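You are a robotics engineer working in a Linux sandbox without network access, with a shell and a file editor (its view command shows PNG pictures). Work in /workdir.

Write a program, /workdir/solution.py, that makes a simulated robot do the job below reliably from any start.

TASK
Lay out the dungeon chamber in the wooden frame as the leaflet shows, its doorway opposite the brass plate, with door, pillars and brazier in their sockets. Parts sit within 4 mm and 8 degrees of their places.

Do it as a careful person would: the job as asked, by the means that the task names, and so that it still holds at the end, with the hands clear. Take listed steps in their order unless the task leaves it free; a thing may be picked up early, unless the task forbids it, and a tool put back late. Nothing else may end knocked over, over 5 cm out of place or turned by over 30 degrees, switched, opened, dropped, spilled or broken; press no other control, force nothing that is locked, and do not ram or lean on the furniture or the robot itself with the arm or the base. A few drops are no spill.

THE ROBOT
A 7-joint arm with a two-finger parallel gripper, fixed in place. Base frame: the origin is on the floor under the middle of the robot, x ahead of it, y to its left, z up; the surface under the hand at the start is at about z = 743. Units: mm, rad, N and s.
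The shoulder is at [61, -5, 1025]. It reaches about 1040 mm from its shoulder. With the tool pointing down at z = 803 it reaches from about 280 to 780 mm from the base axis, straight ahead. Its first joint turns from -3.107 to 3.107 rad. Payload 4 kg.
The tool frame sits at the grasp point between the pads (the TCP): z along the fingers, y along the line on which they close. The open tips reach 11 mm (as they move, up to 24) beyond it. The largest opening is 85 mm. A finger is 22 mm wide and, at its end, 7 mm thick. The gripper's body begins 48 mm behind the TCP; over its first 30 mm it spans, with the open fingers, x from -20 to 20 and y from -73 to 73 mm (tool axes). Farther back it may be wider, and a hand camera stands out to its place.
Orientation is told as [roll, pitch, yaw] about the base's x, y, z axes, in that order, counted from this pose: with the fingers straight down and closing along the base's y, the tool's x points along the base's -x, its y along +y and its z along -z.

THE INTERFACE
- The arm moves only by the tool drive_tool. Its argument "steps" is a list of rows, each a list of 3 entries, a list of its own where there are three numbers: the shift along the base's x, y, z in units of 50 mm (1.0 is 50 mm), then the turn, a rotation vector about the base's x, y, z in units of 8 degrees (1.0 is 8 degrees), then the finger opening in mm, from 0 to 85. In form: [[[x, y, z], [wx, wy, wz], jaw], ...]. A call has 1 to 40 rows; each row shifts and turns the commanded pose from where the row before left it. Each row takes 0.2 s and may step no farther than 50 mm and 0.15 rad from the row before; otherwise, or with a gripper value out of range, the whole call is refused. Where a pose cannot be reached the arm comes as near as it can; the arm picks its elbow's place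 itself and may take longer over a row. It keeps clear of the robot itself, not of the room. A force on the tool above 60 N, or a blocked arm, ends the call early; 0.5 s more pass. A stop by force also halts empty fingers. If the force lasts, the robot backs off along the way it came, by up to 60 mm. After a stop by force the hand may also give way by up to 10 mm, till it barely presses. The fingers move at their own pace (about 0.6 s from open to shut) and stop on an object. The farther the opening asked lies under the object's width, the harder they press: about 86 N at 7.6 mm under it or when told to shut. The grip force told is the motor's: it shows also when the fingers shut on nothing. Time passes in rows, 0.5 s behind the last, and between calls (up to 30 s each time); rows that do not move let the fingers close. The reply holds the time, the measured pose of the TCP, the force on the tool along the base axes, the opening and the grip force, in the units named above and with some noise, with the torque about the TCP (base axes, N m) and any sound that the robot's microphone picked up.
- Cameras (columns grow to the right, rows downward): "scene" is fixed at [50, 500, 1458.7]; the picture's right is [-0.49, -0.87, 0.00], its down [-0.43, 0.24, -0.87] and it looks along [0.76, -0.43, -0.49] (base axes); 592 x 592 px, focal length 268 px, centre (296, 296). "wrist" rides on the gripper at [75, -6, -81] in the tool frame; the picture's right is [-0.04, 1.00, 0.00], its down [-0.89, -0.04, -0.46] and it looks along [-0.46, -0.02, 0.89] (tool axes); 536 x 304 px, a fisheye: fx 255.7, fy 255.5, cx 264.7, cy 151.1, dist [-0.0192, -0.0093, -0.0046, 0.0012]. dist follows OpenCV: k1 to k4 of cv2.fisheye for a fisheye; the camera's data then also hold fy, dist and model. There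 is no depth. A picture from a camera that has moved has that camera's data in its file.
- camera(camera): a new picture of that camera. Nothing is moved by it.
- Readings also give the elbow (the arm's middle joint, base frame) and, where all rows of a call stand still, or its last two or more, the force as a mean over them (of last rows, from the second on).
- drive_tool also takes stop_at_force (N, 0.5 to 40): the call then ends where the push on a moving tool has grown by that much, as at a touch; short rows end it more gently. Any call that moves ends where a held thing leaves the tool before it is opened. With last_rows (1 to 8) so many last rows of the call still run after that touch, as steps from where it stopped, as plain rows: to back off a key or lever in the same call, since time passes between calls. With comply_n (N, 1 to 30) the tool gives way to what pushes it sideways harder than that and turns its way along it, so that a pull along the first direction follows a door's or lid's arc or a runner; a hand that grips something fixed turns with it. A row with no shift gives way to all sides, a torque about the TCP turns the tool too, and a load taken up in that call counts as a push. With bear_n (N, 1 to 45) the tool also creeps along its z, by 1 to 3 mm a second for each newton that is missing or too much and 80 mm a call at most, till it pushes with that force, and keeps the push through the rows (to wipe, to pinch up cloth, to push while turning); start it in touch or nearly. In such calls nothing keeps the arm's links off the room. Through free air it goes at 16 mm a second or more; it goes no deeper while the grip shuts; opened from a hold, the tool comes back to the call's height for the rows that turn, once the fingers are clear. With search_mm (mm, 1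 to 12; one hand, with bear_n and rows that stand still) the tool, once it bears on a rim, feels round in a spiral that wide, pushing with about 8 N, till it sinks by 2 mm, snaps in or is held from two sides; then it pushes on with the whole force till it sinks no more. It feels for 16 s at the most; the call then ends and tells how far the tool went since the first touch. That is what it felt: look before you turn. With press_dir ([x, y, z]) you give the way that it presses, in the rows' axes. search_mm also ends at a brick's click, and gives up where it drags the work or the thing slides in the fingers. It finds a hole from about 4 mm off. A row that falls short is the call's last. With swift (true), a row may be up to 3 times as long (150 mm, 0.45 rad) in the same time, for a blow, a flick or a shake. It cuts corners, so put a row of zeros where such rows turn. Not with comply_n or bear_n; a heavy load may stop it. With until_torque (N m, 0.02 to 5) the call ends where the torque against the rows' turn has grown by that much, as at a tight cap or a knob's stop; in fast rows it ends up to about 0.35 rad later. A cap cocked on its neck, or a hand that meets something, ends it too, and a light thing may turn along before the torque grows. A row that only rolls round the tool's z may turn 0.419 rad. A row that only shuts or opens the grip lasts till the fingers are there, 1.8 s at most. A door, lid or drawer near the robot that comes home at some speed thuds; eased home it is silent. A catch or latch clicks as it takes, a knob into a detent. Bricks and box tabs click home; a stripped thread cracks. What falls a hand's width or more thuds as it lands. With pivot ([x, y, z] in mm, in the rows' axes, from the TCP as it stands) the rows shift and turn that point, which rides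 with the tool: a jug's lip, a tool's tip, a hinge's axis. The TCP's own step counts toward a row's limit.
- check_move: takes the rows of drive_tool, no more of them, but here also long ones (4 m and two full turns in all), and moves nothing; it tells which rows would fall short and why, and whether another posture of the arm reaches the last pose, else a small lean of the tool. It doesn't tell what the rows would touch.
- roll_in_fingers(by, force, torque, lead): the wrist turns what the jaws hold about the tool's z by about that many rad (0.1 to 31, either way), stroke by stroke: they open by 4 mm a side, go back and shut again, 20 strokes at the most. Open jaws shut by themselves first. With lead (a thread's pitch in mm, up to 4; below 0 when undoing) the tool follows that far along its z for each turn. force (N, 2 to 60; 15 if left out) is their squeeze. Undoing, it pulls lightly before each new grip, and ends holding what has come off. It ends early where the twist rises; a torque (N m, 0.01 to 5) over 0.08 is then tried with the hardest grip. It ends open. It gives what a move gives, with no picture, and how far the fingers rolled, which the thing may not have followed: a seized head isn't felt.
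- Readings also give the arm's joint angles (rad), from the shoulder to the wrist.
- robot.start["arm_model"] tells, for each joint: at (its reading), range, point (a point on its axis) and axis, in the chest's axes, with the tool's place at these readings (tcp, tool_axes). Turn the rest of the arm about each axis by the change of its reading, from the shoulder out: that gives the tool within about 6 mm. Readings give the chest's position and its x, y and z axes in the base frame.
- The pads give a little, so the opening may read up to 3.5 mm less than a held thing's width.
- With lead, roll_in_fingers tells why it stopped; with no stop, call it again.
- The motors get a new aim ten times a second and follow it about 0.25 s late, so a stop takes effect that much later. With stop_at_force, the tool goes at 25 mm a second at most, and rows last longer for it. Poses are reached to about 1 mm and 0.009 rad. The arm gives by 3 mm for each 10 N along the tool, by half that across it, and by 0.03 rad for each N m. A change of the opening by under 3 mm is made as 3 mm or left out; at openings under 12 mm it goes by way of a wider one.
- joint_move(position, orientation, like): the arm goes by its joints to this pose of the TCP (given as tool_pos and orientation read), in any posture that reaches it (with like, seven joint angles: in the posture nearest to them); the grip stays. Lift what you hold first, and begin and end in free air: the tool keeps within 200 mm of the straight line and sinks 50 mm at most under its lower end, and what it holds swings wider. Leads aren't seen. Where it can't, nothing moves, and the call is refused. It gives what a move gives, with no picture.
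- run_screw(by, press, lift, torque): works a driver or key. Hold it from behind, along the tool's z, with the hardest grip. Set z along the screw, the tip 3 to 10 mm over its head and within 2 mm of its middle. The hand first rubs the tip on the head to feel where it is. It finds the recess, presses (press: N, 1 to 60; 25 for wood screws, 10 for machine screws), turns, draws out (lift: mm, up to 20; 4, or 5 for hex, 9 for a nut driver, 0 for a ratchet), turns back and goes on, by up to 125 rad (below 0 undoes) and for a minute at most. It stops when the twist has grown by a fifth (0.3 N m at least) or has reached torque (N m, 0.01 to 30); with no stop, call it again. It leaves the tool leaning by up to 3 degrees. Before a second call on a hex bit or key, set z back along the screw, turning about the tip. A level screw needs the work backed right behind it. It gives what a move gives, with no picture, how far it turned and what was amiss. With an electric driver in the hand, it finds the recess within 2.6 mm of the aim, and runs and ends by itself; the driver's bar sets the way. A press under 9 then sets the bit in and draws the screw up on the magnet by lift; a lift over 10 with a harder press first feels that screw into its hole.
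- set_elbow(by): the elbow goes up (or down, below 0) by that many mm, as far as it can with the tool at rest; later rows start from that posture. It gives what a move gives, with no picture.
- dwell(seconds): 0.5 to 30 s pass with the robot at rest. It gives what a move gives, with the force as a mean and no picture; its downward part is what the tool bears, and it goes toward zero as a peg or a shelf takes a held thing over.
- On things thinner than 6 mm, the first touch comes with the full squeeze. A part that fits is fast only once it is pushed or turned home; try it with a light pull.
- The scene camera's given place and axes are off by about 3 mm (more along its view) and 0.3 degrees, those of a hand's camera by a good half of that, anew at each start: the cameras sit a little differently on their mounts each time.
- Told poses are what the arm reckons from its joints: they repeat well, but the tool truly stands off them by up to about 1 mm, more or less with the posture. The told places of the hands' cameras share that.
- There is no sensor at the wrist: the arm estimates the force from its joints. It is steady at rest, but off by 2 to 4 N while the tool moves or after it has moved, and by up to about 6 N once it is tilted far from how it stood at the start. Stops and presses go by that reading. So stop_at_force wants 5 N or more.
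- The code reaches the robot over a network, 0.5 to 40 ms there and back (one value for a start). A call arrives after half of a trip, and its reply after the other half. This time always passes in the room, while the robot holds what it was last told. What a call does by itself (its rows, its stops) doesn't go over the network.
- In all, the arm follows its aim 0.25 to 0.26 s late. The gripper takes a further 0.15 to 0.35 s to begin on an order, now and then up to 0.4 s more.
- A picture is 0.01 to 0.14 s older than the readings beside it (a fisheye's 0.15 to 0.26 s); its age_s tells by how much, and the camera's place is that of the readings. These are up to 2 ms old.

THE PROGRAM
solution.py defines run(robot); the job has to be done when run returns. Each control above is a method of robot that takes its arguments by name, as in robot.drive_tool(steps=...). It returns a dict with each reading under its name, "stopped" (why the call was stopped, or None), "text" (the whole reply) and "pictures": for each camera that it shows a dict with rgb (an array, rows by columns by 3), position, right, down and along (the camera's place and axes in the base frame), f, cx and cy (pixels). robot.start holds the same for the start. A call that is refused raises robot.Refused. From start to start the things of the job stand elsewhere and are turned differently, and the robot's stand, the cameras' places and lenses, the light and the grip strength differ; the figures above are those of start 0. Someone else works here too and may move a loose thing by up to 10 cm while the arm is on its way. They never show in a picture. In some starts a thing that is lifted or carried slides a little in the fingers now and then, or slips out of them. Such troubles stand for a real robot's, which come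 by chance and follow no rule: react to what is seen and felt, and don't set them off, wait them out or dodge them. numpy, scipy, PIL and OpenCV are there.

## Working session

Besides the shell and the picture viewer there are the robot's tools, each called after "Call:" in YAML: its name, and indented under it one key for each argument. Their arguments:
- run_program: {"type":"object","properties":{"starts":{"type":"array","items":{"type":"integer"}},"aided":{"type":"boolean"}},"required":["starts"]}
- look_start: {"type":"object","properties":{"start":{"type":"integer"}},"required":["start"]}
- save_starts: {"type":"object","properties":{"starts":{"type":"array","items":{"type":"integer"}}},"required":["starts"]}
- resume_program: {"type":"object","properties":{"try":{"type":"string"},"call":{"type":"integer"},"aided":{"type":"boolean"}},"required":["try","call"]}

Start 0 reads:
clock: 0.0
tool_pos: [440.1, -138.8, 1088.5]
orientation: [0.0, -0.002, 0.0]
force: [0.0, 0.0, 0.0]
moment: [0.0, 0.0, 0.0]
width: 85.3
grip_force: 0.2
joint angles: [0.154, 0.243, 0.667, 1.487, -0.15, 1.464, -2.625]
elbow: [164.9, 8.8, 1432.1]
chest position: [-0.1, -0.1, 1024.8]
chest axes: [[1.0, 0.0, 0.0], [0.0, 1.0, 0.0], [0.0, 0.0, 1.0]]
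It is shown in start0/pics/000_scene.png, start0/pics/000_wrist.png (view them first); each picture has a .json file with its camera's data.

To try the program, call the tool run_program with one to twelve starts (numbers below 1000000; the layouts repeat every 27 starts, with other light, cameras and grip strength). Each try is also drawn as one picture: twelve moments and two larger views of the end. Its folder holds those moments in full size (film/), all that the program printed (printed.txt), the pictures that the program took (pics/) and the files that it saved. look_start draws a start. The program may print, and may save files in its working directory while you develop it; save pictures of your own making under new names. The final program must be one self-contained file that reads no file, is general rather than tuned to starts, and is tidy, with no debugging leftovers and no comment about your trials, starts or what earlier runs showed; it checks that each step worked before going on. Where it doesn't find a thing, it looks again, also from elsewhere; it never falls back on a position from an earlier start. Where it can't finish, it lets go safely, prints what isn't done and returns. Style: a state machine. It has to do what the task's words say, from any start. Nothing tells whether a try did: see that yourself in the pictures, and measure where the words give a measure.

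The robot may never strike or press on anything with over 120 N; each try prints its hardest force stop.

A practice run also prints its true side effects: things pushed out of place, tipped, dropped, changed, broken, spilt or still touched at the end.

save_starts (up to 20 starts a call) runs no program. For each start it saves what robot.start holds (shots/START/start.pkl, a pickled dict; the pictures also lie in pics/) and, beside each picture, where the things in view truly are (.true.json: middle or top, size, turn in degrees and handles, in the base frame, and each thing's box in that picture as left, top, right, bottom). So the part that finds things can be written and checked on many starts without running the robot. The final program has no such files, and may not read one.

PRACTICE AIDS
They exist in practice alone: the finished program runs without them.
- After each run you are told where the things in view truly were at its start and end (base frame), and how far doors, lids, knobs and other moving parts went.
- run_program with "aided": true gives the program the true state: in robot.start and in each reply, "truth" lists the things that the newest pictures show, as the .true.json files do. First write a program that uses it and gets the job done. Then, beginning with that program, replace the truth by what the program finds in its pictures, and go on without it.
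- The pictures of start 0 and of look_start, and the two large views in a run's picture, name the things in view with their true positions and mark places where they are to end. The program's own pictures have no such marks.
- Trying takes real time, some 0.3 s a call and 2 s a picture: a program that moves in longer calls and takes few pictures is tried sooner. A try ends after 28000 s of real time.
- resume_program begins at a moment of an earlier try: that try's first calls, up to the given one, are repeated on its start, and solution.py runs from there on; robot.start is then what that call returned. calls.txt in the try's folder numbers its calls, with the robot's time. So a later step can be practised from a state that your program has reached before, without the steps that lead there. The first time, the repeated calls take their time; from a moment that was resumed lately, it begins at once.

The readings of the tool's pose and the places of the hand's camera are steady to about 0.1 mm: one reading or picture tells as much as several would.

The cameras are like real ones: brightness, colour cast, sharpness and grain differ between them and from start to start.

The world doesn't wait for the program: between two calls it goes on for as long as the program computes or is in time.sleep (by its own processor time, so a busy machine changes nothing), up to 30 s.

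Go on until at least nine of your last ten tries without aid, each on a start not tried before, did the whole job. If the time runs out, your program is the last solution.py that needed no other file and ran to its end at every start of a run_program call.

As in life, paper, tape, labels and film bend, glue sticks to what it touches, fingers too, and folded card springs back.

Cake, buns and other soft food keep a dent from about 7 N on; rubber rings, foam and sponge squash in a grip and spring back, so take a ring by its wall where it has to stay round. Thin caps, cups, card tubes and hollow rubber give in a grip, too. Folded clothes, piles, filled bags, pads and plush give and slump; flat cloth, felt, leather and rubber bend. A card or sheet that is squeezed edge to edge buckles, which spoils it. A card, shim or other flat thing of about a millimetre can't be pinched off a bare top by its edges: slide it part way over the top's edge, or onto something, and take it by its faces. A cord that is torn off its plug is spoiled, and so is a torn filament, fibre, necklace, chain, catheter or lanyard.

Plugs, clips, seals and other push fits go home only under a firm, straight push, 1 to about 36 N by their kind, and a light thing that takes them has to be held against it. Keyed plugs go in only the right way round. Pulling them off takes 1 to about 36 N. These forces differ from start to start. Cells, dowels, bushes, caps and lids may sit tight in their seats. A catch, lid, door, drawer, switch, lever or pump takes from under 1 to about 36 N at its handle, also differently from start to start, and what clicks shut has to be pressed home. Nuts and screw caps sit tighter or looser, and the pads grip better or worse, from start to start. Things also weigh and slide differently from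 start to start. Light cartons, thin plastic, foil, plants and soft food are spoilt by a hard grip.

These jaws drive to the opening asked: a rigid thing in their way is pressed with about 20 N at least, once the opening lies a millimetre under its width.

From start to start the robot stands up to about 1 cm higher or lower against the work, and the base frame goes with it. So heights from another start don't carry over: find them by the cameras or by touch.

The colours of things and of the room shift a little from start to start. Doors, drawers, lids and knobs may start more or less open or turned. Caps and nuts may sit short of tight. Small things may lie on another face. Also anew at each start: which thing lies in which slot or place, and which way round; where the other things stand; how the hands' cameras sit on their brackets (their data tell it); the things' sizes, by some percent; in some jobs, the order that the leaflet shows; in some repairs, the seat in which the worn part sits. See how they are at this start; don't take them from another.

```bash
cd /workdir; ls -laR . | head -50; cat start0/pics/*.json; nproc; free -g; python3 -c "import cv2, scipy, numpy; print(cv2.__version__, scipy.__version__, numpy.__version__)"
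```

```text
.:
total 16
drwxr-xr-x  4 agent agent 4096 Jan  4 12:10 .
drwxr-xr-x 22 root  root  4096 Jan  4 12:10 ..
drwxr-xr-x  2 agent agent 4096 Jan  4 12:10 pics
drwxr-xr-x  3 agent agent 4096 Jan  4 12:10 start0

./pics:
total 8
drwxr-xr-x 2 agent agent 4096 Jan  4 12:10 .
drwxr-xr-x 4 agent agent 4096 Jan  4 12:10 ..

./start0:
total 12
drwxr-xr-x 3 agent agent 4096 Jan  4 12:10 .
drwxr-xr-x 4 agent agent 4096 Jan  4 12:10 ..
drwxr-xr-x 2 agent agent 4096 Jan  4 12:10 pics

./start0/pics:
total 784
drwxr-xr-x 2 agent agent   4096 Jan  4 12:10 .
drwxr-xr-x 3 agent agent   4096 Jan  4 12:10 ..
-rw-r--r-- 1 agent agent    196 Jan  1  1970 000_scene.json
-rw-r--r-- 1 agent agent 554512 Jan  1  1970 000_scene.png
-rw-r--r-- 1 agent agent    276 Jan  1  1970 000_wrist.json
-rw-r--r-- 1 agent agent 225342 Jan  1  1970 000_wrist.png
{"position": [50.0, 500.0, 1458.7], "right": [-0.4915, -0.8709, 0.0], "down": [-0.4262, 0.2406, -0.8721], "along": [0.7594, -0.4286, -0.4894], "f": 267.7, "cx": 296.0, "cy": 296.0, "age_s": 0.086}{"position": [365.6, -145.2, 1170.3], "right": [0.0451, 0.999, -0.0044], "down": [0.8847, -0.0379, 0.4648], "along": [0.4641, -0.0249, -0.8855], "f": 255.7, "cx": 264.7, "cy": 151.1, "fy": 255.5, "dist": [-0.0192, -0.0093, -0.0046, 0.0012], "model": "fisheye", "age_s": 0.244}2
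               total        used        free      shared  buff/cache   available
Mem:               3           0           3           0           0           3
Swap:              0           0           0
4.12.0 1.16.1 2.3.5
```

View /workdir/start0/pics/000_scene.png

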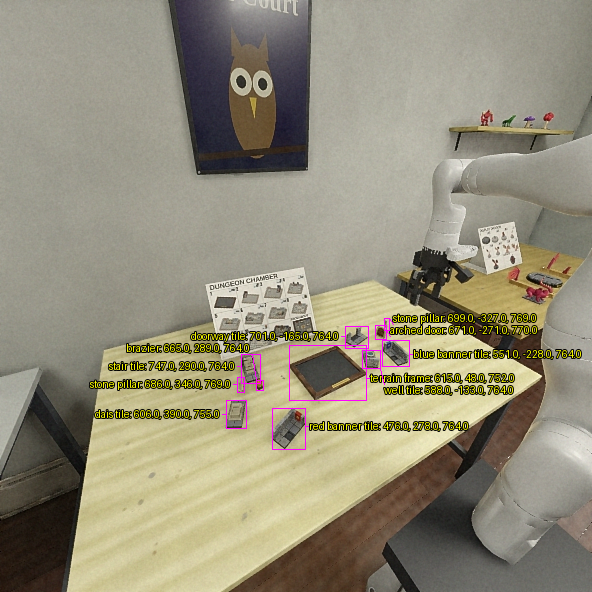

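View /workdir/start0/pics/000_wrist.png

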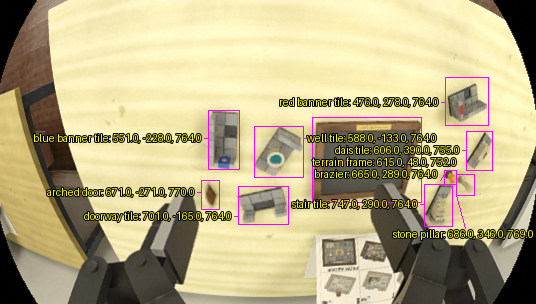

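Call:
save_starts:
  starts: [0,1,2,3,4,5,6,7,8,9,10,11]

```text
shots/0: start.pkl, pics/000_scene.true.json, pics/000_wrist.true.json
shots/1: start.pkl, pics/000_scene.true.json, pics/000_wrist.true.json
shots/2: start.pkl, pics/000_scene.true.json, pics/000_wrist.true.json
shots/3: start.pkl, pics/000_scene.true.json, pics/000_wrist.true.json
shots/4: start.pkl, pics/000_scene.true.json, pics/000_wrist.true.json
shots/5: start.pkl, pics/000_scene.true.json, pics/000_wrist.true.json
shots/6: start.pkl, pics/000_scene.true.json, pics/000_wrist.true.json
shots/7: start.pkl, pics/000_scene.true.json, pics/000_wrist.true.json
shots/8: start.pkl, pics/000_scene.true.json, pics/000_wrist.true.json
shots/9: start.pkl, pics/000_scene.true.json, pics/000_wrist.true.json
shots/10: start.pkl, pics/000_scene.true.json, pics/000_wrist.true.json
shots/11: start.pkl, pics/000_scene.true.json, pics/000_wrist.true.json
```

Call:
look_start:
  start: 1

```text
clock: 0.0
tool_pos: [376.6, 334.2, 1045.1]
orientation: [0.002, 0.0, 0.0]
force: [0.0, 0.0, 0.0]
moment: [0.0, 0.0, 0.0]
width: 85.3
grip_force: 0.0
joint angles: [0.766, 0.372, -0.063, 1.4, 0.023, 1.368, 2.311]
elbow: [173.9, 102.1, 1417.0]
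chest position: [0.2, 0.0, 1024.8]
chest axes: [[1.0, 0.0002, 0.0], [-0.0002, 1.0, 0.0], [0.0, 0.0, 1.0]]
pictures: runs/002_start1/pics/000_scene.png, runs/002_start1/pics/000_wrist.png
```

```bash
cd /workdir; cat shots/0/pics/000_scene.true.json; echo; ls shots/0/pics; python3 -c "
import pickle
d=pickle.load(open('shots/0/start.pkl','rb'))
for k,v in d.items():
    if k=='pictures':
        for c,p in v.items(): print(c,{a:(b.shape if hasattr(b,'shape') else b) for a,b in p.items()})
    else: print(k,v)
"
```

```text
{"time_s": 0.0, "things": [{"name": "terrain frame", "centre": [615.0, 48.0, 752.0], "size": [217.0, 170.0, 18.0], "yaw": -89.0, "tilt": 0, "foot_top_z": [743.0, 761.0], "box": [289, 345, 366, 400]}, {"name": "red banner tile", "centre": [476.0, 278.0, 764.0], "size": [46.0, 93.0, 42.0], "yaw": -157.0, "tilt": 0, "foot_top_z": [743.0, 785.0], "box": [272, 408, 305, 449]}, {"name": "blue banner tile", "centre": [551.0, -228.0, 764.0], "size": [46.0, 93.0, 42.0], "yaw": -98.0, "tilt": 0, "foot_top_z": [743.0, 785.0], "box": [382, 340, 409, 366]}, {"name": "doorway tile", "centre": [701.0, -165.0, 764.0], "size": [93.0, 46.0, 42.0], "yaw": -77.0, "tilt": 0, "foot_top_z": [743.0, 785.0], "box": [345, 326, 368, 348]}, {"name": "dais tile", "centre": [606.0, 390.0, 755.0], "size": [93.0, 46.0, 24.0], "yaw": -28.0, "tilt": 0, "foot_top_z": [743.0, 767.0], "box": [226, 400, 246, 428]}, {"name": "well tile", "centre": [588.0, -133.0, 764.0], "size": [93.0, 46.0, 42.0], "yaw": -33.0, "tilt": 0, "foot_top_z": [743.0, 785.0], "box": [362, 350, 380, 368]}, {"name": "stair tile", "centre": [747.0, 290.0, 764.0], "size": [93.0, 46.0, 42.0], "yaw": -8.0, "tilt": 0, "foot_top_z": [743.0, 785.0], "box": [241, 354, 260, 383]}, {"name": "arched door", "centre": [671.0, -271.0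, 770.0], "size": [41.0, 14.0, 54.0], "yaw": 22.0, "tilt": 0, "foot_top_z": [743.0, 797.0], "box": [375, 325, 386, 339]}, {"name": "stone pillar", "centre": [699.0, -327.0, 769.0], "size": [17.0, 17.0, 52.0], "yaw": -82.0, "tilt": 0, "foot_top_z": [743.0, 795.0], "box": [384, 318, 389, 330]}, {"name": "stone pillar", "centre": [686.0, 346.0, 769.0], "size": [17.0, 17.0, 52.0], "yaw": -110.0, "tilt": 0, "foot_top_z": [743.0, 795.0], "box": [237, 377, 244, 392]}, {"name": "brazier", "centre": [665.0, 289.0, 764.0], "size": [21.0, 21.0, 42.0], "yaw": -83.0, "tilt": 0, "foot_top_z": [743.0, 785.0], "box": [256, 380, 263, 390]}]}
000_scene.json
000_scene.png
000_scene.true.json
000_wrist.json
000_wrist.png
000_wrist.true.json
stopped None
text clock: 0.0
tool_pos: [440.1, -138.8, 1088.5]
orientation: [0.0, -0.002, 0.0]
force: [0.0, 0.0, 0.0]
moment: [0.0, 0.0, 0.0]
width: 85.3
grip_force: 0.2
joint angles: [0.154, 0.243, 0.667, 1.487, -0.15, 1.464, -2.625]
elbow: [164.9, 8.8, 1432.1]
chest position: [-0.1, -0.1, 1024.8]
chest axes: [[1.0, 0.0, 0.0], [0.0, 1.0, 0.0], [0.0, 0.0, 1.0]]
clock 0.0
tool_pos [440.1, -138.8, 1088.5]
orientation [0.0, -0.002, 0.0]
force [0.0, 0.0, 0.0]
moment [0.0, 0.0, 0.0]
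width 85.3
grip_force 0.2
joint angles [0.154, 0.243, 0.667, 1.487, -0.15, 1.464, -2.625]
elbow [164.9, 8.8, 1432.1]
chest position [-0.1, -0.1, 1024.8]
chest axes [[1.0, 0.0, 0.0], [0.0, 1.0, 0.0], [0.0, 0.0, 1.0]]
scene {'position': (3,), 'right': (3,), 'down': (3,), 'along': (3,), 'f': 267.7, 'cx': 296.0, 'cy': 296.0, 'age_s': 0.086, 'rgb': (592, 592, 3)}
wrist {'position': (3,), 'right': (3,), 'down': (3,), 'along': (3,), 'f': 255.7, 'cx': 264.7, 'cy': 151.1, 'fy': 255.5, 'dist': (4,), 'model': 'fisheye', 'age_s': 0.244, 'rgb': (304, 536, 3)}
arm_model {'at': [0.15307, 0.24243, 0.66724, 1.48632, -0.15045, 1.46398, -2.62567], 'range': [[-3.05433, 3.05433], [-2.19911, 2.19911], [-3.05433, 3.05433], [0.03491, 2.53073], [-3.05433, 3.05433], [-2.04204, 2.04204], [-3.05433, 3.05433]], 'point': [[60.0, 0.0, -128.4], [60.8, -5.3, 0.0], [111.7, -3.9, 204.2], [164.6, 9.3, 407.5], [347.9, -87.4, 384.5], [439.7, -139.1, 373.3], [439.9, -139.0, 205.8]], 'axis': [[0.0, 0.0, 1.0], [-0.1525, 0.9883, 0.0], [-0.2372, -0.0366, -0.9708], [0.4739, 0.868, -0.1485], [-0.865, 0.4904, 0.1059], [0.4932, 0.8699, 0.0006], [-0.0009, -0.0001, 1.0]], 'slides': [False, False, False, False, False, False, False], 'tcp': [440.0, -139.0, 63.8], 'tool_axes': [[-1.0, -0.0001, -0.0009], [-0.0001, 1.0, 0.0001], [0.0009, 0.0001, -1.0]]}
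```

View /workdir/runs/002_start1/pics/000_scene.png

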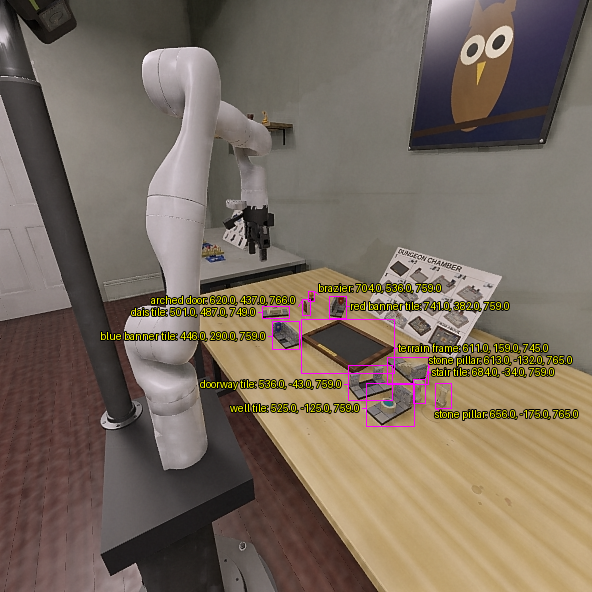

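View /workdir/runs/002_start1/pics/000_wrist.png

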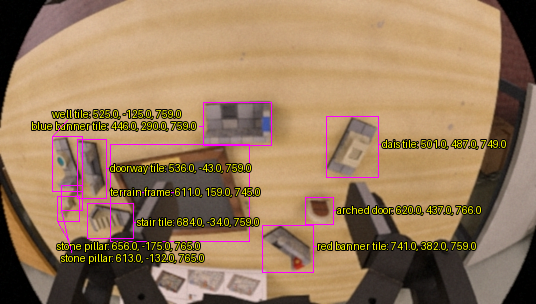

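```bash
cd /workdir; python3 -c "
import json,pickle
for s in range(12):
    d=pickle.load(open(f'shots/{s}/start.pkl','rb'))
    print('---',s,d['tool_pos'],d['orientation'],d['joint angles'],d['scene']['position'],d['scene']['f'],d['scene']['rgb'].shape,d['wrist']['f'],d['wrist']['rgb'].shape,d['chest position'])
    seen={}
    for c in ['scene','wrist']:
        for t in json.load(open(f'shots/{s}/pics/000_{c}.true.json'))['things']:
            seen[(t['name'],tuple(t['centre']))]=t
    for t in seen.values(): print('  ',{k:v for k,v in t.items() if k!='box'})
"
python3 -c "
from PIL import Image
W=Image.new('RGB',(592*3,592*2))
for i,s in enumerate(range(2,8)):
    W.paste(Image.open(f'/workdir/shots/{s}/pics/000_scene.png'),(592*(i%3),592*(i//3)))
W.save('/workdir/pics/m.png')
"
```

```text
Traceback (most recent call last):
  File "<string>", line 5, in <module>
    print('---',s,d['tool_pos'],d['orientation'],d['joint angles'],d['scene']['position'],d['scene']['f'],d['scene']['rgb'].shape,d['wrist']['f'],d['wrist']['rgb'].shape,d['chest position'])
                                                                   ~^^^^^^^^^
KeyError: 'scene'
```

View /workdir/pics/m.png

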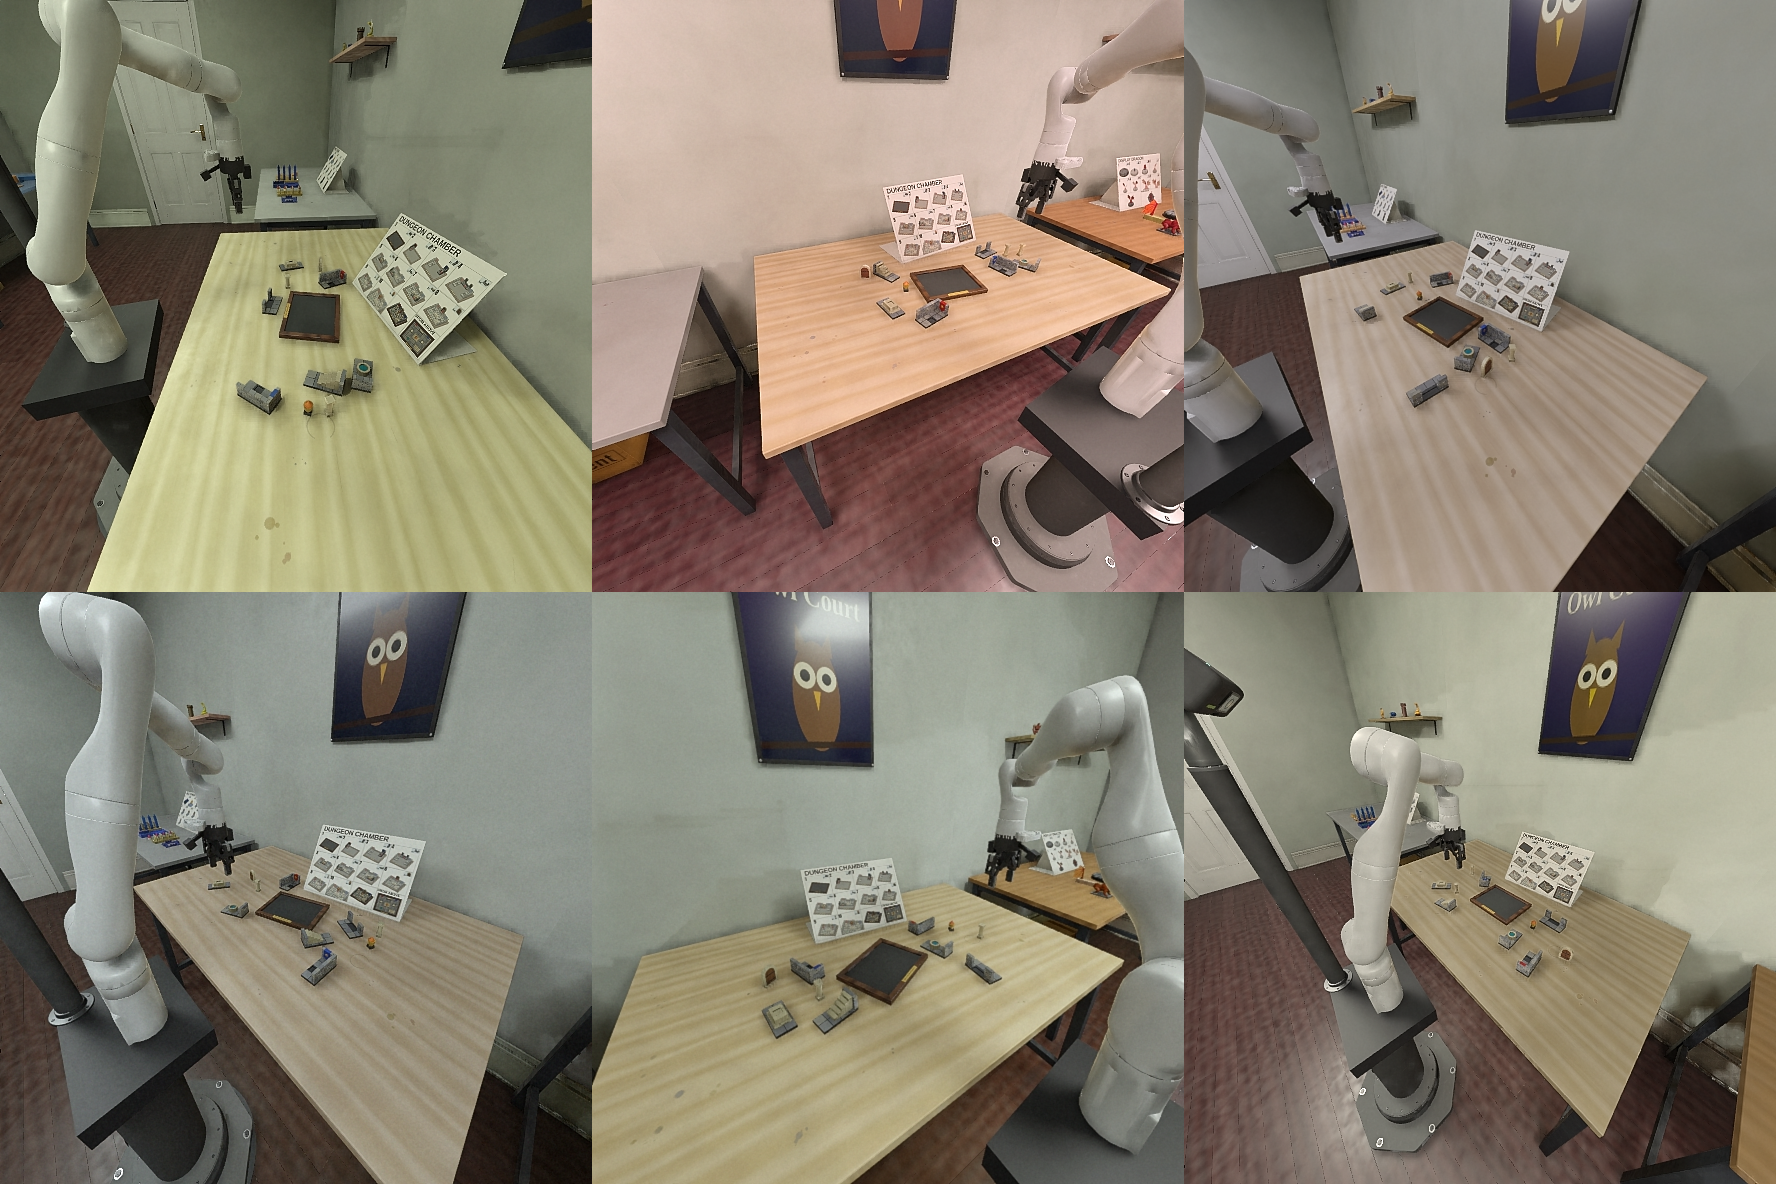

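```bash
cd /workdir; cat > tab.py <<'E'
import json,pickle,sys
for s in map(int,sys.argv[1:]):
    d=pickle.load(open(f'shots/{s}/start.pkl','rb')); P=d['pictures']
    print('---',s,d['tool_pos'],d['joint angles'],P['scene']['position'],P['scene']['f'],P['wrist']['f'],d['chest position'])
    seen={}
    for c in ['scene','wrist']:
        for t in json.load(open(f'shots/{s}/pics/000_{c}.true.json'))['things']:
            seen[(t['name'],tuple(t['centre']))]=t
    print('; '.join('%s %d,%d s%s y%d z%d'%(t['name'].split()[0],*t['centre'][:2],'x'.join('%d'%v for v in t['size']),t['yaw'],t['foot_top_z'][0])+(' TILT' if t['tilt'] else '') for t in seen.values()))
E
python3 tab.py 0 1 2 3 4 5 6 7 8 9 10 11
```

```text
--- 0 [440.1, -138.8, 1088.5] [0.154, 0.243, 0.667, 1.487, -0.15, 1.464, -2.625] [  50.   500.  1458.7] 267.7 255.7 [-0.1, -0.1, 1024.8]
terrain 615,48 s217x170x18 y-89 z743; red 476,278 s46x93x42 y-157 z743; blue 551,-228 s46x93x42 y-98 z743; doorway 701,-165 s93x46x42 y-77 z743; dais 606,390 s93x46x24 y-28 z743; well 588,-133 s93x46x42 y-33 z743; stair 747,290 s93x46x42 y-8 z743; arched 671,-271 s41x14x54 y22 z743; stone 699,-327 s17x17x52 y-82 z743; stone 686,346 s17x17x52 y-110 z743; brazier 665,289 s21x21x42 y-83 z743
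--- 1 [376.6, 334.2, 1045.1] [0.766, 0.372, -0.063, 1.4, 0.023, 1.368, 2.311] [  50.  -500.  1294.5] 293.3 258.7 [0.2, 0.0, 1024.8]
terrain 611,159 s246x193x20 y-80 z735; red 741,382 s52x105x47 y-47 z735; blue 446,290 s52x105x47 y1 z735; doorway 536,-43 s105x52x47 y-7 z735; dais 501,487 s105x52x27 y-19 z735; well 525,-125 s105x52x47 y-178 z735; stair 684,-34 s105x52x47 y-95 z735; arched 620,437 s46x16x61 y-95 z735; stone 656,-175 s19x19x59 y-79 z735; stone 613,-132 s19x19x59 y-95 z735; brazier 704,536 s24x24x47 y-87 z735
--- 2 [471.2, 270.9, 1013.9] [0.41, 0.482, -0.276, 1.351, 0.129, 1.326, 2.456] [ 400.  -650.  1293.7] 275.4 264.3 [0.3, 0.1, 1024.7]
terrain 636,-21 s218x171x18 y-114 z738; red 771,139 s46x93x42 y-81 z738; blue 426,-259 s46x93x42 y-139 z738; doorway 530,69 s93x46x42 y63 z738; dais 658,300 s93x46x24 y0 z738; well 681,-271 s93x46x42 y59 z738; stair 583,-266 s93x46x42 y-35 z738; arched 764,250 s41x14x54 y-108 z738; stone 564,-341 s17x17x52 y-84 z738; stone 606,160 s17x17x52 y-96 z738; brazier 522,-326 s22x22x42 y-124 z738
--- 3 [507.5, -153.2, 1012.9] [0.148, 0.48, 0.763, 1.452, -0.333, 1.342, -2.508] [  50.   650.  1298.9] 261.2 270.9 [0.1, 0.0, 1024.8]
terrain 625,39 s231x181x19 y-105 z741; red 507,208 s49x99x45 y-174 z741; blue 586,-222 s49x99x45 y-84 z741; doorway 715,-273 s99x49x45 y-84 z741; dais 614,295 s99x49x26 y2 z741; well 557,-323 s99x49x45 y19 z741; stair 794,201 s99x49x45 y17 z741; arched 824,277 s44x15x57 y-127 z741; stone 660,-334 s18x18x55 y-90 z741; stone 629,-391 s18x18x55 y-91 z741; brazier 673,192 s23x23x45 y-119 z741
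--- 4 [458.7, 291.1, 1025.2] [0.489, 0.473, -0.229, 1.319, 0.105, 1.36, 2.429] [ 220.  -650.  1298.4] 244.0 253.0 [0.1, -0.0, 1024.8]
terrain 638,-52 s234x184x19 y-85 z741; red 809,176 s50x100x45 y-112 z741; blue 680,-262 s50x100x45 y-1 z741; doorway 420,-259 s100x50x45 y172 z741; dais 626,292 s100x50x26 y1 z741; well 572,-252 s100x50x45 y28 z741; stair 459,203 s100x50x45 y-93 z741; arched 573,-330 s44x15x58 y-173 z741; stone 715,290 s18x18x56 y-99 z741; stone 660,-351 s18x18x56 y-132 z741; brazier 661,134 s23x23x45 y-138 z741
--- 5 [402.8, 178.7, 976.2] [-0.023, 0.332, -0.658, 1.775, 0.223, 1.11, 2.433] [  50.  -500.  1291.2] 243.0 251.6 [-0.0, -0.0, 1024.9]
terrain 640,82 s243x191x20 y-75 z732; red 790,251 s52x104x47 y-84 z732; blue 469,-192 s52x104x47 y-91 z732; doorway 701,-147 s104x52x47 y-120 z732; dais 546,498 s104x52x27 y-32 z733; well 472,251 s104x52x47 y110 z732; stair 568,-104 s104x52x47 y149 z732; arched 698,429 s46x16x60 y-100 z732; stone 740,-243 s19x19x58 y-68 z732; stone 650,324 s19x19x58 y-74 z732; brazier 667,-251 s24x24x47 y-114 z732
--- 6 [487.2, -239.5, 1016.2] [-0.127, 0.496, 0.632, 1.379, -0.291, 1.361, -2.379] [  50.   500.  1300.1] 266.6 268.9 [-0.0, -0.0, 1024.8]
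terrain 630,102 s247x194x20 y-66 z741; red 751,-163 s53x105x48 y7 z741; blue 746,314 s53x105x48 y106 z741; doorway 440,-145 s105x53x48 y-7 z741; dais 619,433 s105x53x28 y6 z741; well 611,-109 s105x53x48 y11 z741; stair 547,310 s105x53x48 y-78 z741; arched 770,419 s47x16x61 y-63 z741; stone 572,-307 s19x19x59 y-83 z741; stone 628,321 s19x19x59 y-84 z741; brazier 675,-256 s24x24x48 y-119 z741
--- 7 [449.2, 182.4, 1041.3] [-0.042, 0.38, -0.693, 1.496, 0.246, 1.354, 2.471] [  50.  -500.  1461.9] 224.7 276.7 [0.0, -0.1, 1024.8]
terrain 676,133 s246x193x20 y-84 z743; red 521,-197 s52x105x47 y104 z743; blue 746,337 s52x105x47 y130 z743; doorway 765,-119 s105x52x47 y-85 z743; dais 521,450 s105x52x27 y-38 z743; well 553,-67 s105x52x47 y12 z743; stair 454,295 s105x52x47 y-76 z743; arched 650,-264 s46x16x61 y108 z743; stone 557,352 s19x19x59 y-112 z743; stone 738,454 s19x19x59 y-53 z743; brazier 679,-79 s24x24x47 y-69 z743
--- 8 [370.2, 272.2, 997.1] [0.574, 0.305, -0.19, 1.663, 0.063, 1.18, 2.363] [ 220.  -500.  1298.8] 229.3 252.9 [0.1, -0.0, 1024.7]
terrain 625,89 s244x191x20 y-79 z740; red 743,336 s52x104x47 y-40 z740; blue 531,-238 s52x104x47 y-43 z740; doorway 730,-146 s104x52x47 y-94 z740; dais 463,401 s104x52x27 y-13 z740; well 440,230 s104x52x47 y-64 z740; stair 433,-1 s104x52x47 y-30 z740; arched 627,-102 s46x16x61 y-74 z740; stone 573,491 s19x19x59 y-44 z740; stone 654,-173 s19x19x59 y-118 z740; brazier 586,333 s24x24x47 y-95 z740
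--- 9 [349.8, -301.1, 1003.5] [-0.78, 0.3, 0.038, 1.641, -0.012, 1.201, -2.321] [ 400.   500.  1299.4] 265.5 275.2 [0.0, -0.1, 1024.7]
terrain 631,13 s218x172x18 y-47 z744; red 582,252 s46x93x42 y164 z743; blue 462,-117 s46x93x42 y103 z743; doorway 786,265 s93x46x42 y32 z744; dais 492,339 s93x46x24 y26 z743; well 713,-184 s93x46x42 y-67 z743; stair 529,-277 s93x46x42 y165 z743; arched 675,203 s41x14x54 y-163 z743; stone 639,375 s17x17x52 y-61 z743; stone 682,-362 s17x17x52 y-108 z743; brazier 582,-190 s22x22x42 y-79 z743
--- 10 [407.1, -272.7, 1017.8] [-0.438, 0.347, 0.325, 1.539, -0.113, 1.276, -2.365] [ 400.   500.  1301.1] 224.4 261.9 [-0.2, 0.0, 1024.9]
terrain 618,85 s247x194x20 y-88 z742; red 735,255 s53x106x48 y-94 z742; blue 578,301 s53x106x48 y137 z742; doorway 524,-203 s106x53x48 y16 z742; dais 487,431 s106x53x28 y10 z742; well 579,-118 s106x53x48 y-2 z742; stair 713,-164 s106x53x48 y-86 z742; arched 769,368 s47x16x62 y-58 z742; stone 641,-171 s19x19x59 y-94 z742; stone 693,316 s19x19x59 y-47 z742; brazier 669,-362 s24x24x48 y-104 z742
--- 11 [450.5, 92.7, 1059.3] [-0.538, 0.428, -1.141, 1.532, 0.391, 1.431, 2.517] [  50.  -500.  1297.9] 286.9 270.4 [0.1, -0.0, 1024.8]
terrain 632,52 s231x181x19 y-127 z741; red 755,220 s49x99x45 y-100 z741; blue 738,-227 s49x99x45 y-172 z741; doorway 549,-161 s99x49x45 y-179 z741; dais 598,359 s99x49x26 y-14 z741; well 562,244 s99x49x45 y-117 z741; stair 529,-239 s99x49x45 y-170 z741; arched 603,-279 s44x15x57 y-132 z741; stone 703,338 s18x18x55 y-107 z741; stone 598,-399 s18x18x55 y-140 z741; brazier 626,227 s23x23x45 y-110 z741
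```

```bash
cd /workdir; cat > util.py <<'E'
import numpy as np, json, pickle, cv2
from PIL import Image
def load(png):
    c=json.load(open(png[:-4]+'.json'))
    c={k:(np.array(v) if isinstance(v,list) else v) for k,v in c.items()}
    c['rgb']=np.array(Image.open(png).convert('RGB')); return c
def project(c,P):
    d=np.asarray(P,float)-c['position']
    x,y,z=d@c['right'],d@c['down'],d@c['along']
    if 'dist' in c:
        r=np.hypot(x,y)+1e-9; t=np.arctan2(r,z); k=c['dist']; t2=t*t
        td=t*(1+t2*(k[0]+t2*(k[1]+t2*(k[2]+t2*k[3]))))
        return np.stack([c['cx']+c['f']*td*x/r,c['cy']+c['fy']*td*y/r],-1)
    return np.stack([c['cx']+c['f']*x/z,c['cy']+c['f']*y/z],-1)
def ray(c,uv):
    uv=np.asarray(uv,float)
    x=(uv[...,0]-c['cx'])/c['f']; y=(uv[...,1]-c['cy'])/c.get('fy',c['f'])
    if 'dist' in c:
        td=np.hypot(x,y)+1e-9; t=td.copy(); k=c['dist']
        for i in range(8):
            t2=t*t; t=td/(1+t2*(k[0]+t2*(k[1]+t2*(k[2]+t2*k[3]))))
        x,y,z=np.sin(t)*x/td,np.sin(t)*y/td,np.cos(t)
    else: z=np.ones_like(x)
    d=x[...,None]*c['right']+y[...,None]*c['down']+z[...,None]*c['along']
    return d/np.linalg.norm(d,axis=-1,keepdims=True)
def onplane(c,uv,z):
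    d=ray(c,uv); return c['position']+d*((z-c['position'][2])/d[...,2])[...,None]
E
python3 -c "
from util import *
c=load('shots/0/pics/000_scene.png')
print(onplane(c,[[220,351],[314,328]],743))
im=Image.fromarray(c['rgb'][255:365,195:325]).resize((1040,880),Image.LANCZOS); im.save('pics/a.png')
"
```

```text
[[918.56082308 358.78245583 743.        ]
 [864.26618347 -52.64336562 743.        ]]
```

View /workdir/pics/a.png

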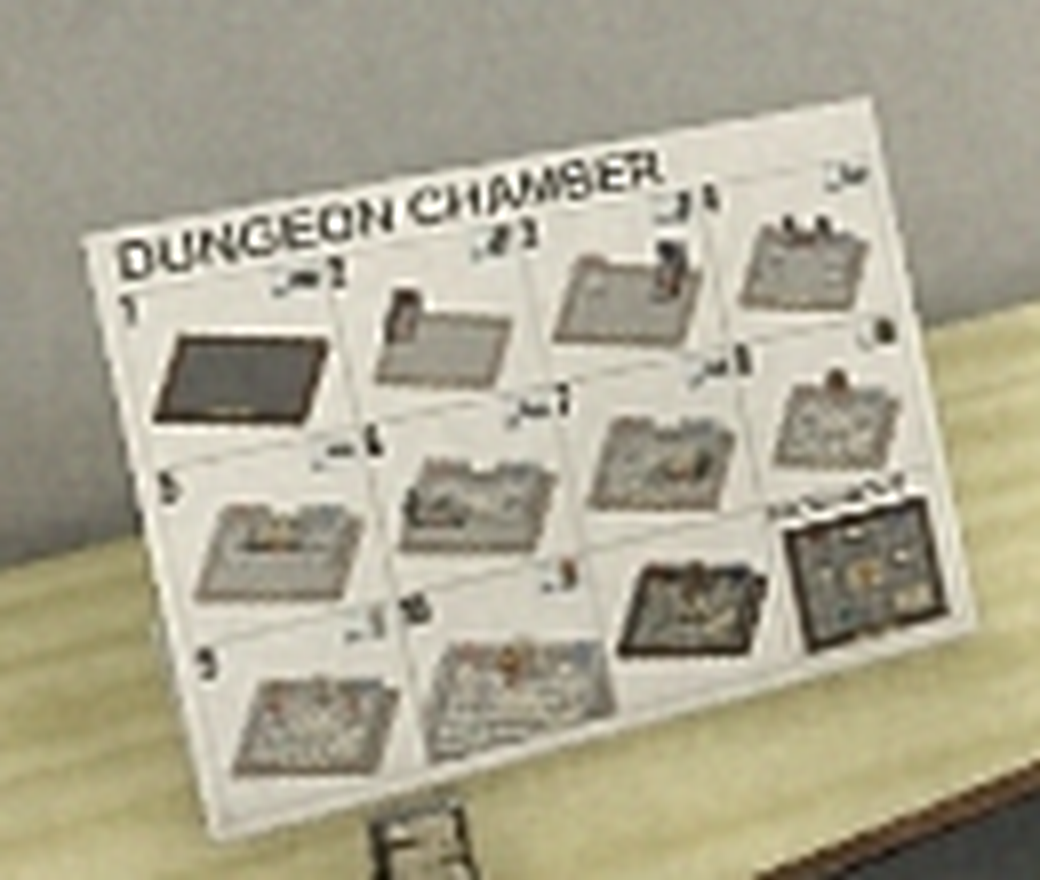

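```bash
cd /workdir; python3 -c "
from util import *
c=load('shots/0/pics/000_scene.png')
B=onplane(c,[[195+215/8,255+838/8],[195+980/8,255+628/8]],743);print(B, np.linalg.norm(B[1]-B[0]))
e=(B[1]-B[0]);e/=np.linalg.norm(e)
for b,uv in zip(B,[[195+82/8,255+235/8],[195+870/8,255+97/8]]):
    d=ray(c,uv); t=((b-c['position'])@e)/(d@e); p=c['position']+t*d; print(p,np.linalg.norm(p-b))
"
cat > mot.py <<'E'
import numpy as np, pickle
from scipy.spatial.transform import Rotation as Rot
R0=np.diag([-1.,1,-1])
def Rof(o): return Rot.from_euler('xyz',o).as_matrix()@R0
def oof(R): return Rot.from_matrix(R@R0.T).as_euler('xyz').tolist()
class M:
    def __init__(s,robot):
        s.r=robot; s.last=robot.start
        s.p=np.array(robot.start['tool_pos']); s.R=Rof(robot.start['orientation']); s.jaw=85
        w=robot.start['pictures']['wrist']
        s.cp=s.R.T@(np.array(w['position'])-s.p); s.cR=s.R.T@np.stack([w['right'],w['down'],w['along']],1)
    def rows(s,p,R,step=45):
        d=np.array(p)-s.p; w=Rot.from_matrix(R@s.R.T).as_rotvec()
        n=int(max(1,np.ceil(np.linalg.norm(d)/step),np.ceil(np.linalg.norm(w)/0.14)))
        return [[(d/n/50).tolist(),(np.degrees(w)/n/8).tolist(),s.jaw]]*n
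    def go(s,p,R,step=45,**k):
        rows=s.rows(p,R,step)
        s.last=s.r.drive_tool(steps=rows,**k); s.p=np.array(p,float); s.R=R
        if s.last['stopped'] or np.linalg.norm(s.p-s.last['tool_pos'])>5:
            print('SHORT',s.last['text']); s.sync()
        return s.last
    def sync(s):
        s.p=np.array(s.last['tool_pos']); s.R=Rof(s.last['orientation'])
    def jm(s,p,R,like=None):
        k={} if like is None else dict(like=like)
        s.last=s.r.joint_move(position=list(map(float,p)),orientation=oof(R),**k); s.sync(); return s.last
    def aim(s,target,R,dist,up=0.15):
        d=s.cR@np.array([0,-np.sin(up),np.cos(up)])
        return np.array(target)-R@(d*dist+s.cp)
E
cat mot.py > solution.py; cat >> solution.py <<'E'
def run(robot):
    m=M(robot)
    print(m.cp,m.cR)
    print(robot.start.keys())
    R=Rof([0,-0.45,-0.12])
    p=np.array([620,130,1090.])
    print(robot.check_move(steps=m.rows(p,R)))
    r=m.jm(p,R); print(r['text'],r.keys())
    r=robot.camera(camera='wrist'); print(r['text'],r.keys(),r['pictures'].keys())
    r=m.go(p+[40,0,-40],R); print(r['text'],r.keys(),r['pictures'].keys())
E
```

```text
[[865.20606179 366.36863518 743.        ]
 [822.64216172 -43.99237692 743.        ]] 412.56253567607047
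[1061.08817391  346.05114302  975.3513947 ] 304.5813076196193
[972.72547211 -59.5594772  997.61565381] 295.9670012643838
```

Call:
run_program:
  starts: [0]
  aided: true

```text
start 0: the program ran to its end; ended at 16 s after 4 calls; force stops 0; side effects: none; picture: runs/003_start0/film.png
truly, at the start (base frame, mm): terrain frame middle [615.0, 48.0, 752.0], turned -89.0 degrees; red banner tile middle [476.0, 278.0, 764.0], turned -157.0 degrees; blue banner tile middle [551.0, -228.0, 764.0], turned -98.0 degrees; doorway tile middle [701.0, -165.0, 764.0], turned -77.0 degrees; dais tile middle [606.0, 390.0, 755.0], turned -28.0 degrees; well tile middle [588.0, -133.0, 764.0], turned -33.0 degrees; stair tile middle [747.0, 290.0, 764.0], turned -8.0 degrees; arched door middle [671.0, -271.0, 770.0], turned 22.0 degrees; stone pillar middle [699.0, -327.0, 769.0], turned -82.0 degrees; stone pillar middle [686.0, 346.0, 769.0], turned -110.0 degrees; brazier middle [665.0, 289.0, 764.0], turned -83.0 degrees
truly, at the end (base frame, mm): terrain frame middle [615.0, 48.0, 752.0], turned -89.0 degrees; red banner tile middle [476.0, 278.0, 764.0], turned -157.0 degrees; blue banner tile middle [551.0, -228.0, 764.0], turned -98.0 degrees; doorway tile middle [701.0, -165.0, 764.0], turned -77.0 degrees; dais tile middle [606.0, 390.0, 755.0], turned -28.0 degrees; well tile middle [588.0, -133.0, 764.0], turned -33.0 degrees; stair tile middle [747.0, 290.0, 764.0], turned -8.0 degrees; arched door middle [671.0, -271.0, 770.0], turned 22.0 degrees; stone pillar middle [699.0, -327.0, 769.0], turned -82.0 degrees; stone pillar middle [686.0, 346.0, 769.0], turned -110.0 degrees; brazier middle [665.0, 289.0, 764.0], turned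 -83.0 degrees; leaflet middle [928.0, 151.0, 872.0], turned -95.0 degrees
2.0], 'yaw': -98.0, 'tilt': 0, 'foot_top_z': [743.0, 785.0]}, {'name': 'doorway tile', 'centre': [701.0, -165.0, 764.0], 'size': [93.0, 46.0, 42.0], 'yaw': -77.0, 'tilt': 0, 'foot_top_z': [743.0, 785.0]}, {'name': 'dais tile', 'centre': [606.0, 390.0, 755.0], 'size': [93.0, 46.0, 24.0], 'yaw': -28.0, 'tilt': 0, 'foot_top_z': [743.0, 767.0]}, {'name': 'well tile', 'centre': [588.0, -133.0, 764.0], 'size': [93.0, 46.0, 42.0], 'yaw': -33.0, 'tilt': 0, 'foot_top_z': [743.0, 785.0]}, {'name': 'stair tile', 'centre': [747.0, 290.0, 764.0], 'size': [93.0, 46.0, 42.0], 'yaw': -8.0, 'tilt': 0, 'foot_top_z': [743.0, 785.0]}, {'name': 'arched door', 'centre': [671.0, -271.0, 770.0], 'size': [41.0, 14.0, 54.0], 'yaw': 22.0, 'tilt': 0, 'foot_top_z': [743.0, 797.0]}, {'name': 'stone pillar', 'centre': [699.0, -327.0, 769.0], 'size': [17.0, 17.0, 52.0], 'yaw': -82.0, 'tilt': 0, 'foot_top_z': [743.0, 795.0]}, {'name': 'stone pillar', 'centre': [686.0, 346.0, 769.0], 'size': [17.0, 17.0, 52.0], 'yaw': -110.0, 'tilt': 0, 'foot_top_z': [743.0, 795.0]}, {'name': 'brazier', 'centre': [665.0, 289.0, 764.0], 'size': [21.0, 21.0, 42.0], 'yaw': -83.0, 'tilt': 0, 'foot_top_z': [743.0, 785.0]}], 'pictures': {}}
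clock: 15.0
tool_pos: [620.4, 130.2, 1090.0]
orientation: [0.003, -0.449, -0.124]
force: [-1.2, 2.9, 1.6]
moment: [-0.11, 0.15, -0.14]
width: 85.3
grip_force: 0.1
joint angles: [-0.154, 0.44, -0.757, 1.377, 0.62, 1.114, 2.33]
elbow: [232.0, -34.1, 1406.9]
chest position: [-0.1, -0.1, 1024.8]
chest axes: [[1.0, 0.0, 0.0], [0.0, 1.0, 0.0], [0.0, 0.0, 1.0]] dict_keys(['stopped', 'text', 'clock', 'tool_pos', 'orientation', 'force', 'moment', 'width', 'grip_force', 'joint angles', 'elbow', 'chest position', 'chest axes', 'truth', 'pictures'])
taken dict_keys(['stopped', 'text', 'taken', 'truth', 'pictures']) dict_keys(['wrist'])
clock: 16.0
tool_pos: [659.9, 130.5, 1050.2]
orientation: [-0.005, -0.447, -0.112]
force: [-1.5, 1.1, 2.3]
moment: [-0.08, 0.17, -0.2]
width: 85.3
grip_force: 0.3
joint angles: [-0.112, 0.55, -0.714, 1.335, 0.686, 1.061, 2.321]
elbow: [274.1, -31.0, 1385.9]
joints allow a turn about the tool's z of: [6.283, -0.873]
chest position: [-0.1, -0.1, 1024.8]
chest axes: [[1.0, 0.0, 0.0], [0.0, 1.0, 0.0], [0.0, 0.0, 1.0]] dict_keys(['stopped', 'text', 'clock', 'tool_pos', 'orientation', 'force', 'moment', 'width', 'grip_force', 'joint angles', 'elbow', "joints allow a turn about the tool's z of", 'chest position', 'chest axes', 'truth', 'pictures']) dict_keys([])
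```

```bash
cd /workdir; ls -R runs/003_start0; cat runs/003_start0/calls.txt | cut -c1-300; head -c 1500 runs/003_start0/printed.txt; python3 -c "
from PIL import Image
import glob
f=sorted(glob.glob('runs/003_start0/pics/*wrist.png'))[-1]
Image.open(f).rotate(180).resize((536*3,304*3),Image.LANCZOS).save('pics/a.png')"
```

```text
runs/003_start0:
calls.txt
film
film.png
pics
printed.txt
solution.py

runs/003_start0/film:
00_0s.png
01_0s.png
02_0s.png
03_15s.png
04_15s.png
05_15s.png
06_15s.png
07_15s.png
08_15s.png
09_16s.png
10_16s.png
11_16s.png

runs/003_start0/pics:
000_scene.json
000_scene.png
000_wrist.json
000_wrist.png
004_wrist.json
004_wrist.png
1 0.1 s check_move
2 15.0 s joint_move
3 15.0 s camera
4 16.0 s drive_tool
[ 74.33625111  -6.4        -81.9488363 ] [[-0.04509111 -0.88562783 -0.46232807]
 [ 0.999      -0.0379     -0.0249    ]
 [ 0.00449019 -0.46302967  0.88642643]]
dict_keys(['stopped', 'text', 'clock', 'tool_pos', 'orientation', 'force', 'moment', 'width', 'grip_force', 'joint angles', 'elbow', 'chest position', 'chest axes', 'truth', 'pictures', 'arm_model'])
{'stopped': None, 'text': 'every row is in reach', 'every row is in reach': '', 'truth': [{'name': 'terrain frame', 'centre': [615.0, 48.0, 752.0], 'size': [217.0, 170.0, 18.0], 'yaw': -89.0, 'tilt': 0, 'foot_top_z': [743.0, 761.0]}, {'name': 'red banner tile', 'centre': [476.0, 278.0, 764.0], 'size': [46.0, 93.0, 42.0], 'yaw': -157.0, 'tilt': 0, 'foot_top_z': [743.0, 785.0]}, {'name': 'blue banner tile', 'centre': [551.0, -228.0, 764.0], 'size': [46.0, 93.0, 42.0], 'yaw': -98.0, 'tilt': 0, 'foot_top_z': [743.0, 785.0]}, {'name': 'doorway tile', 'centre': [701.0, -165.0, 764.0], 'size': [93.0, 46.0, 42.0], 'yaw': -77.0, 'tilt': 0, 'foot_top_z': [743.0, 785.0]}, {'name': 'dais tile', 'centre':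 [606.0, 390.0, 755.0], 'size': [93.0, 46.0, 24.0], 'yaw': -28.0, 'tilt': 0, 'foot_top_z': [743.0, 767.0]}, {'name': 'well tile', 'centre': [588.0, -133.0, 764.0], 'size': [93.0, 46.0, 42.0], 'yaw': -33.0, 'tilt': 0, 'foot_top_z': [743.0, 785.0]}, {'name': 'stair tile', 'centre': [747.0, 290.0, 764.0], 'size': [93.0, 46.0, 42.0], 'yaw': -8.0, 'tilt': 0, 'foot_top_z': [743.0, 785.0]}, {'name': 'arched door', 'centre': [671.0, -271.0, 770
```

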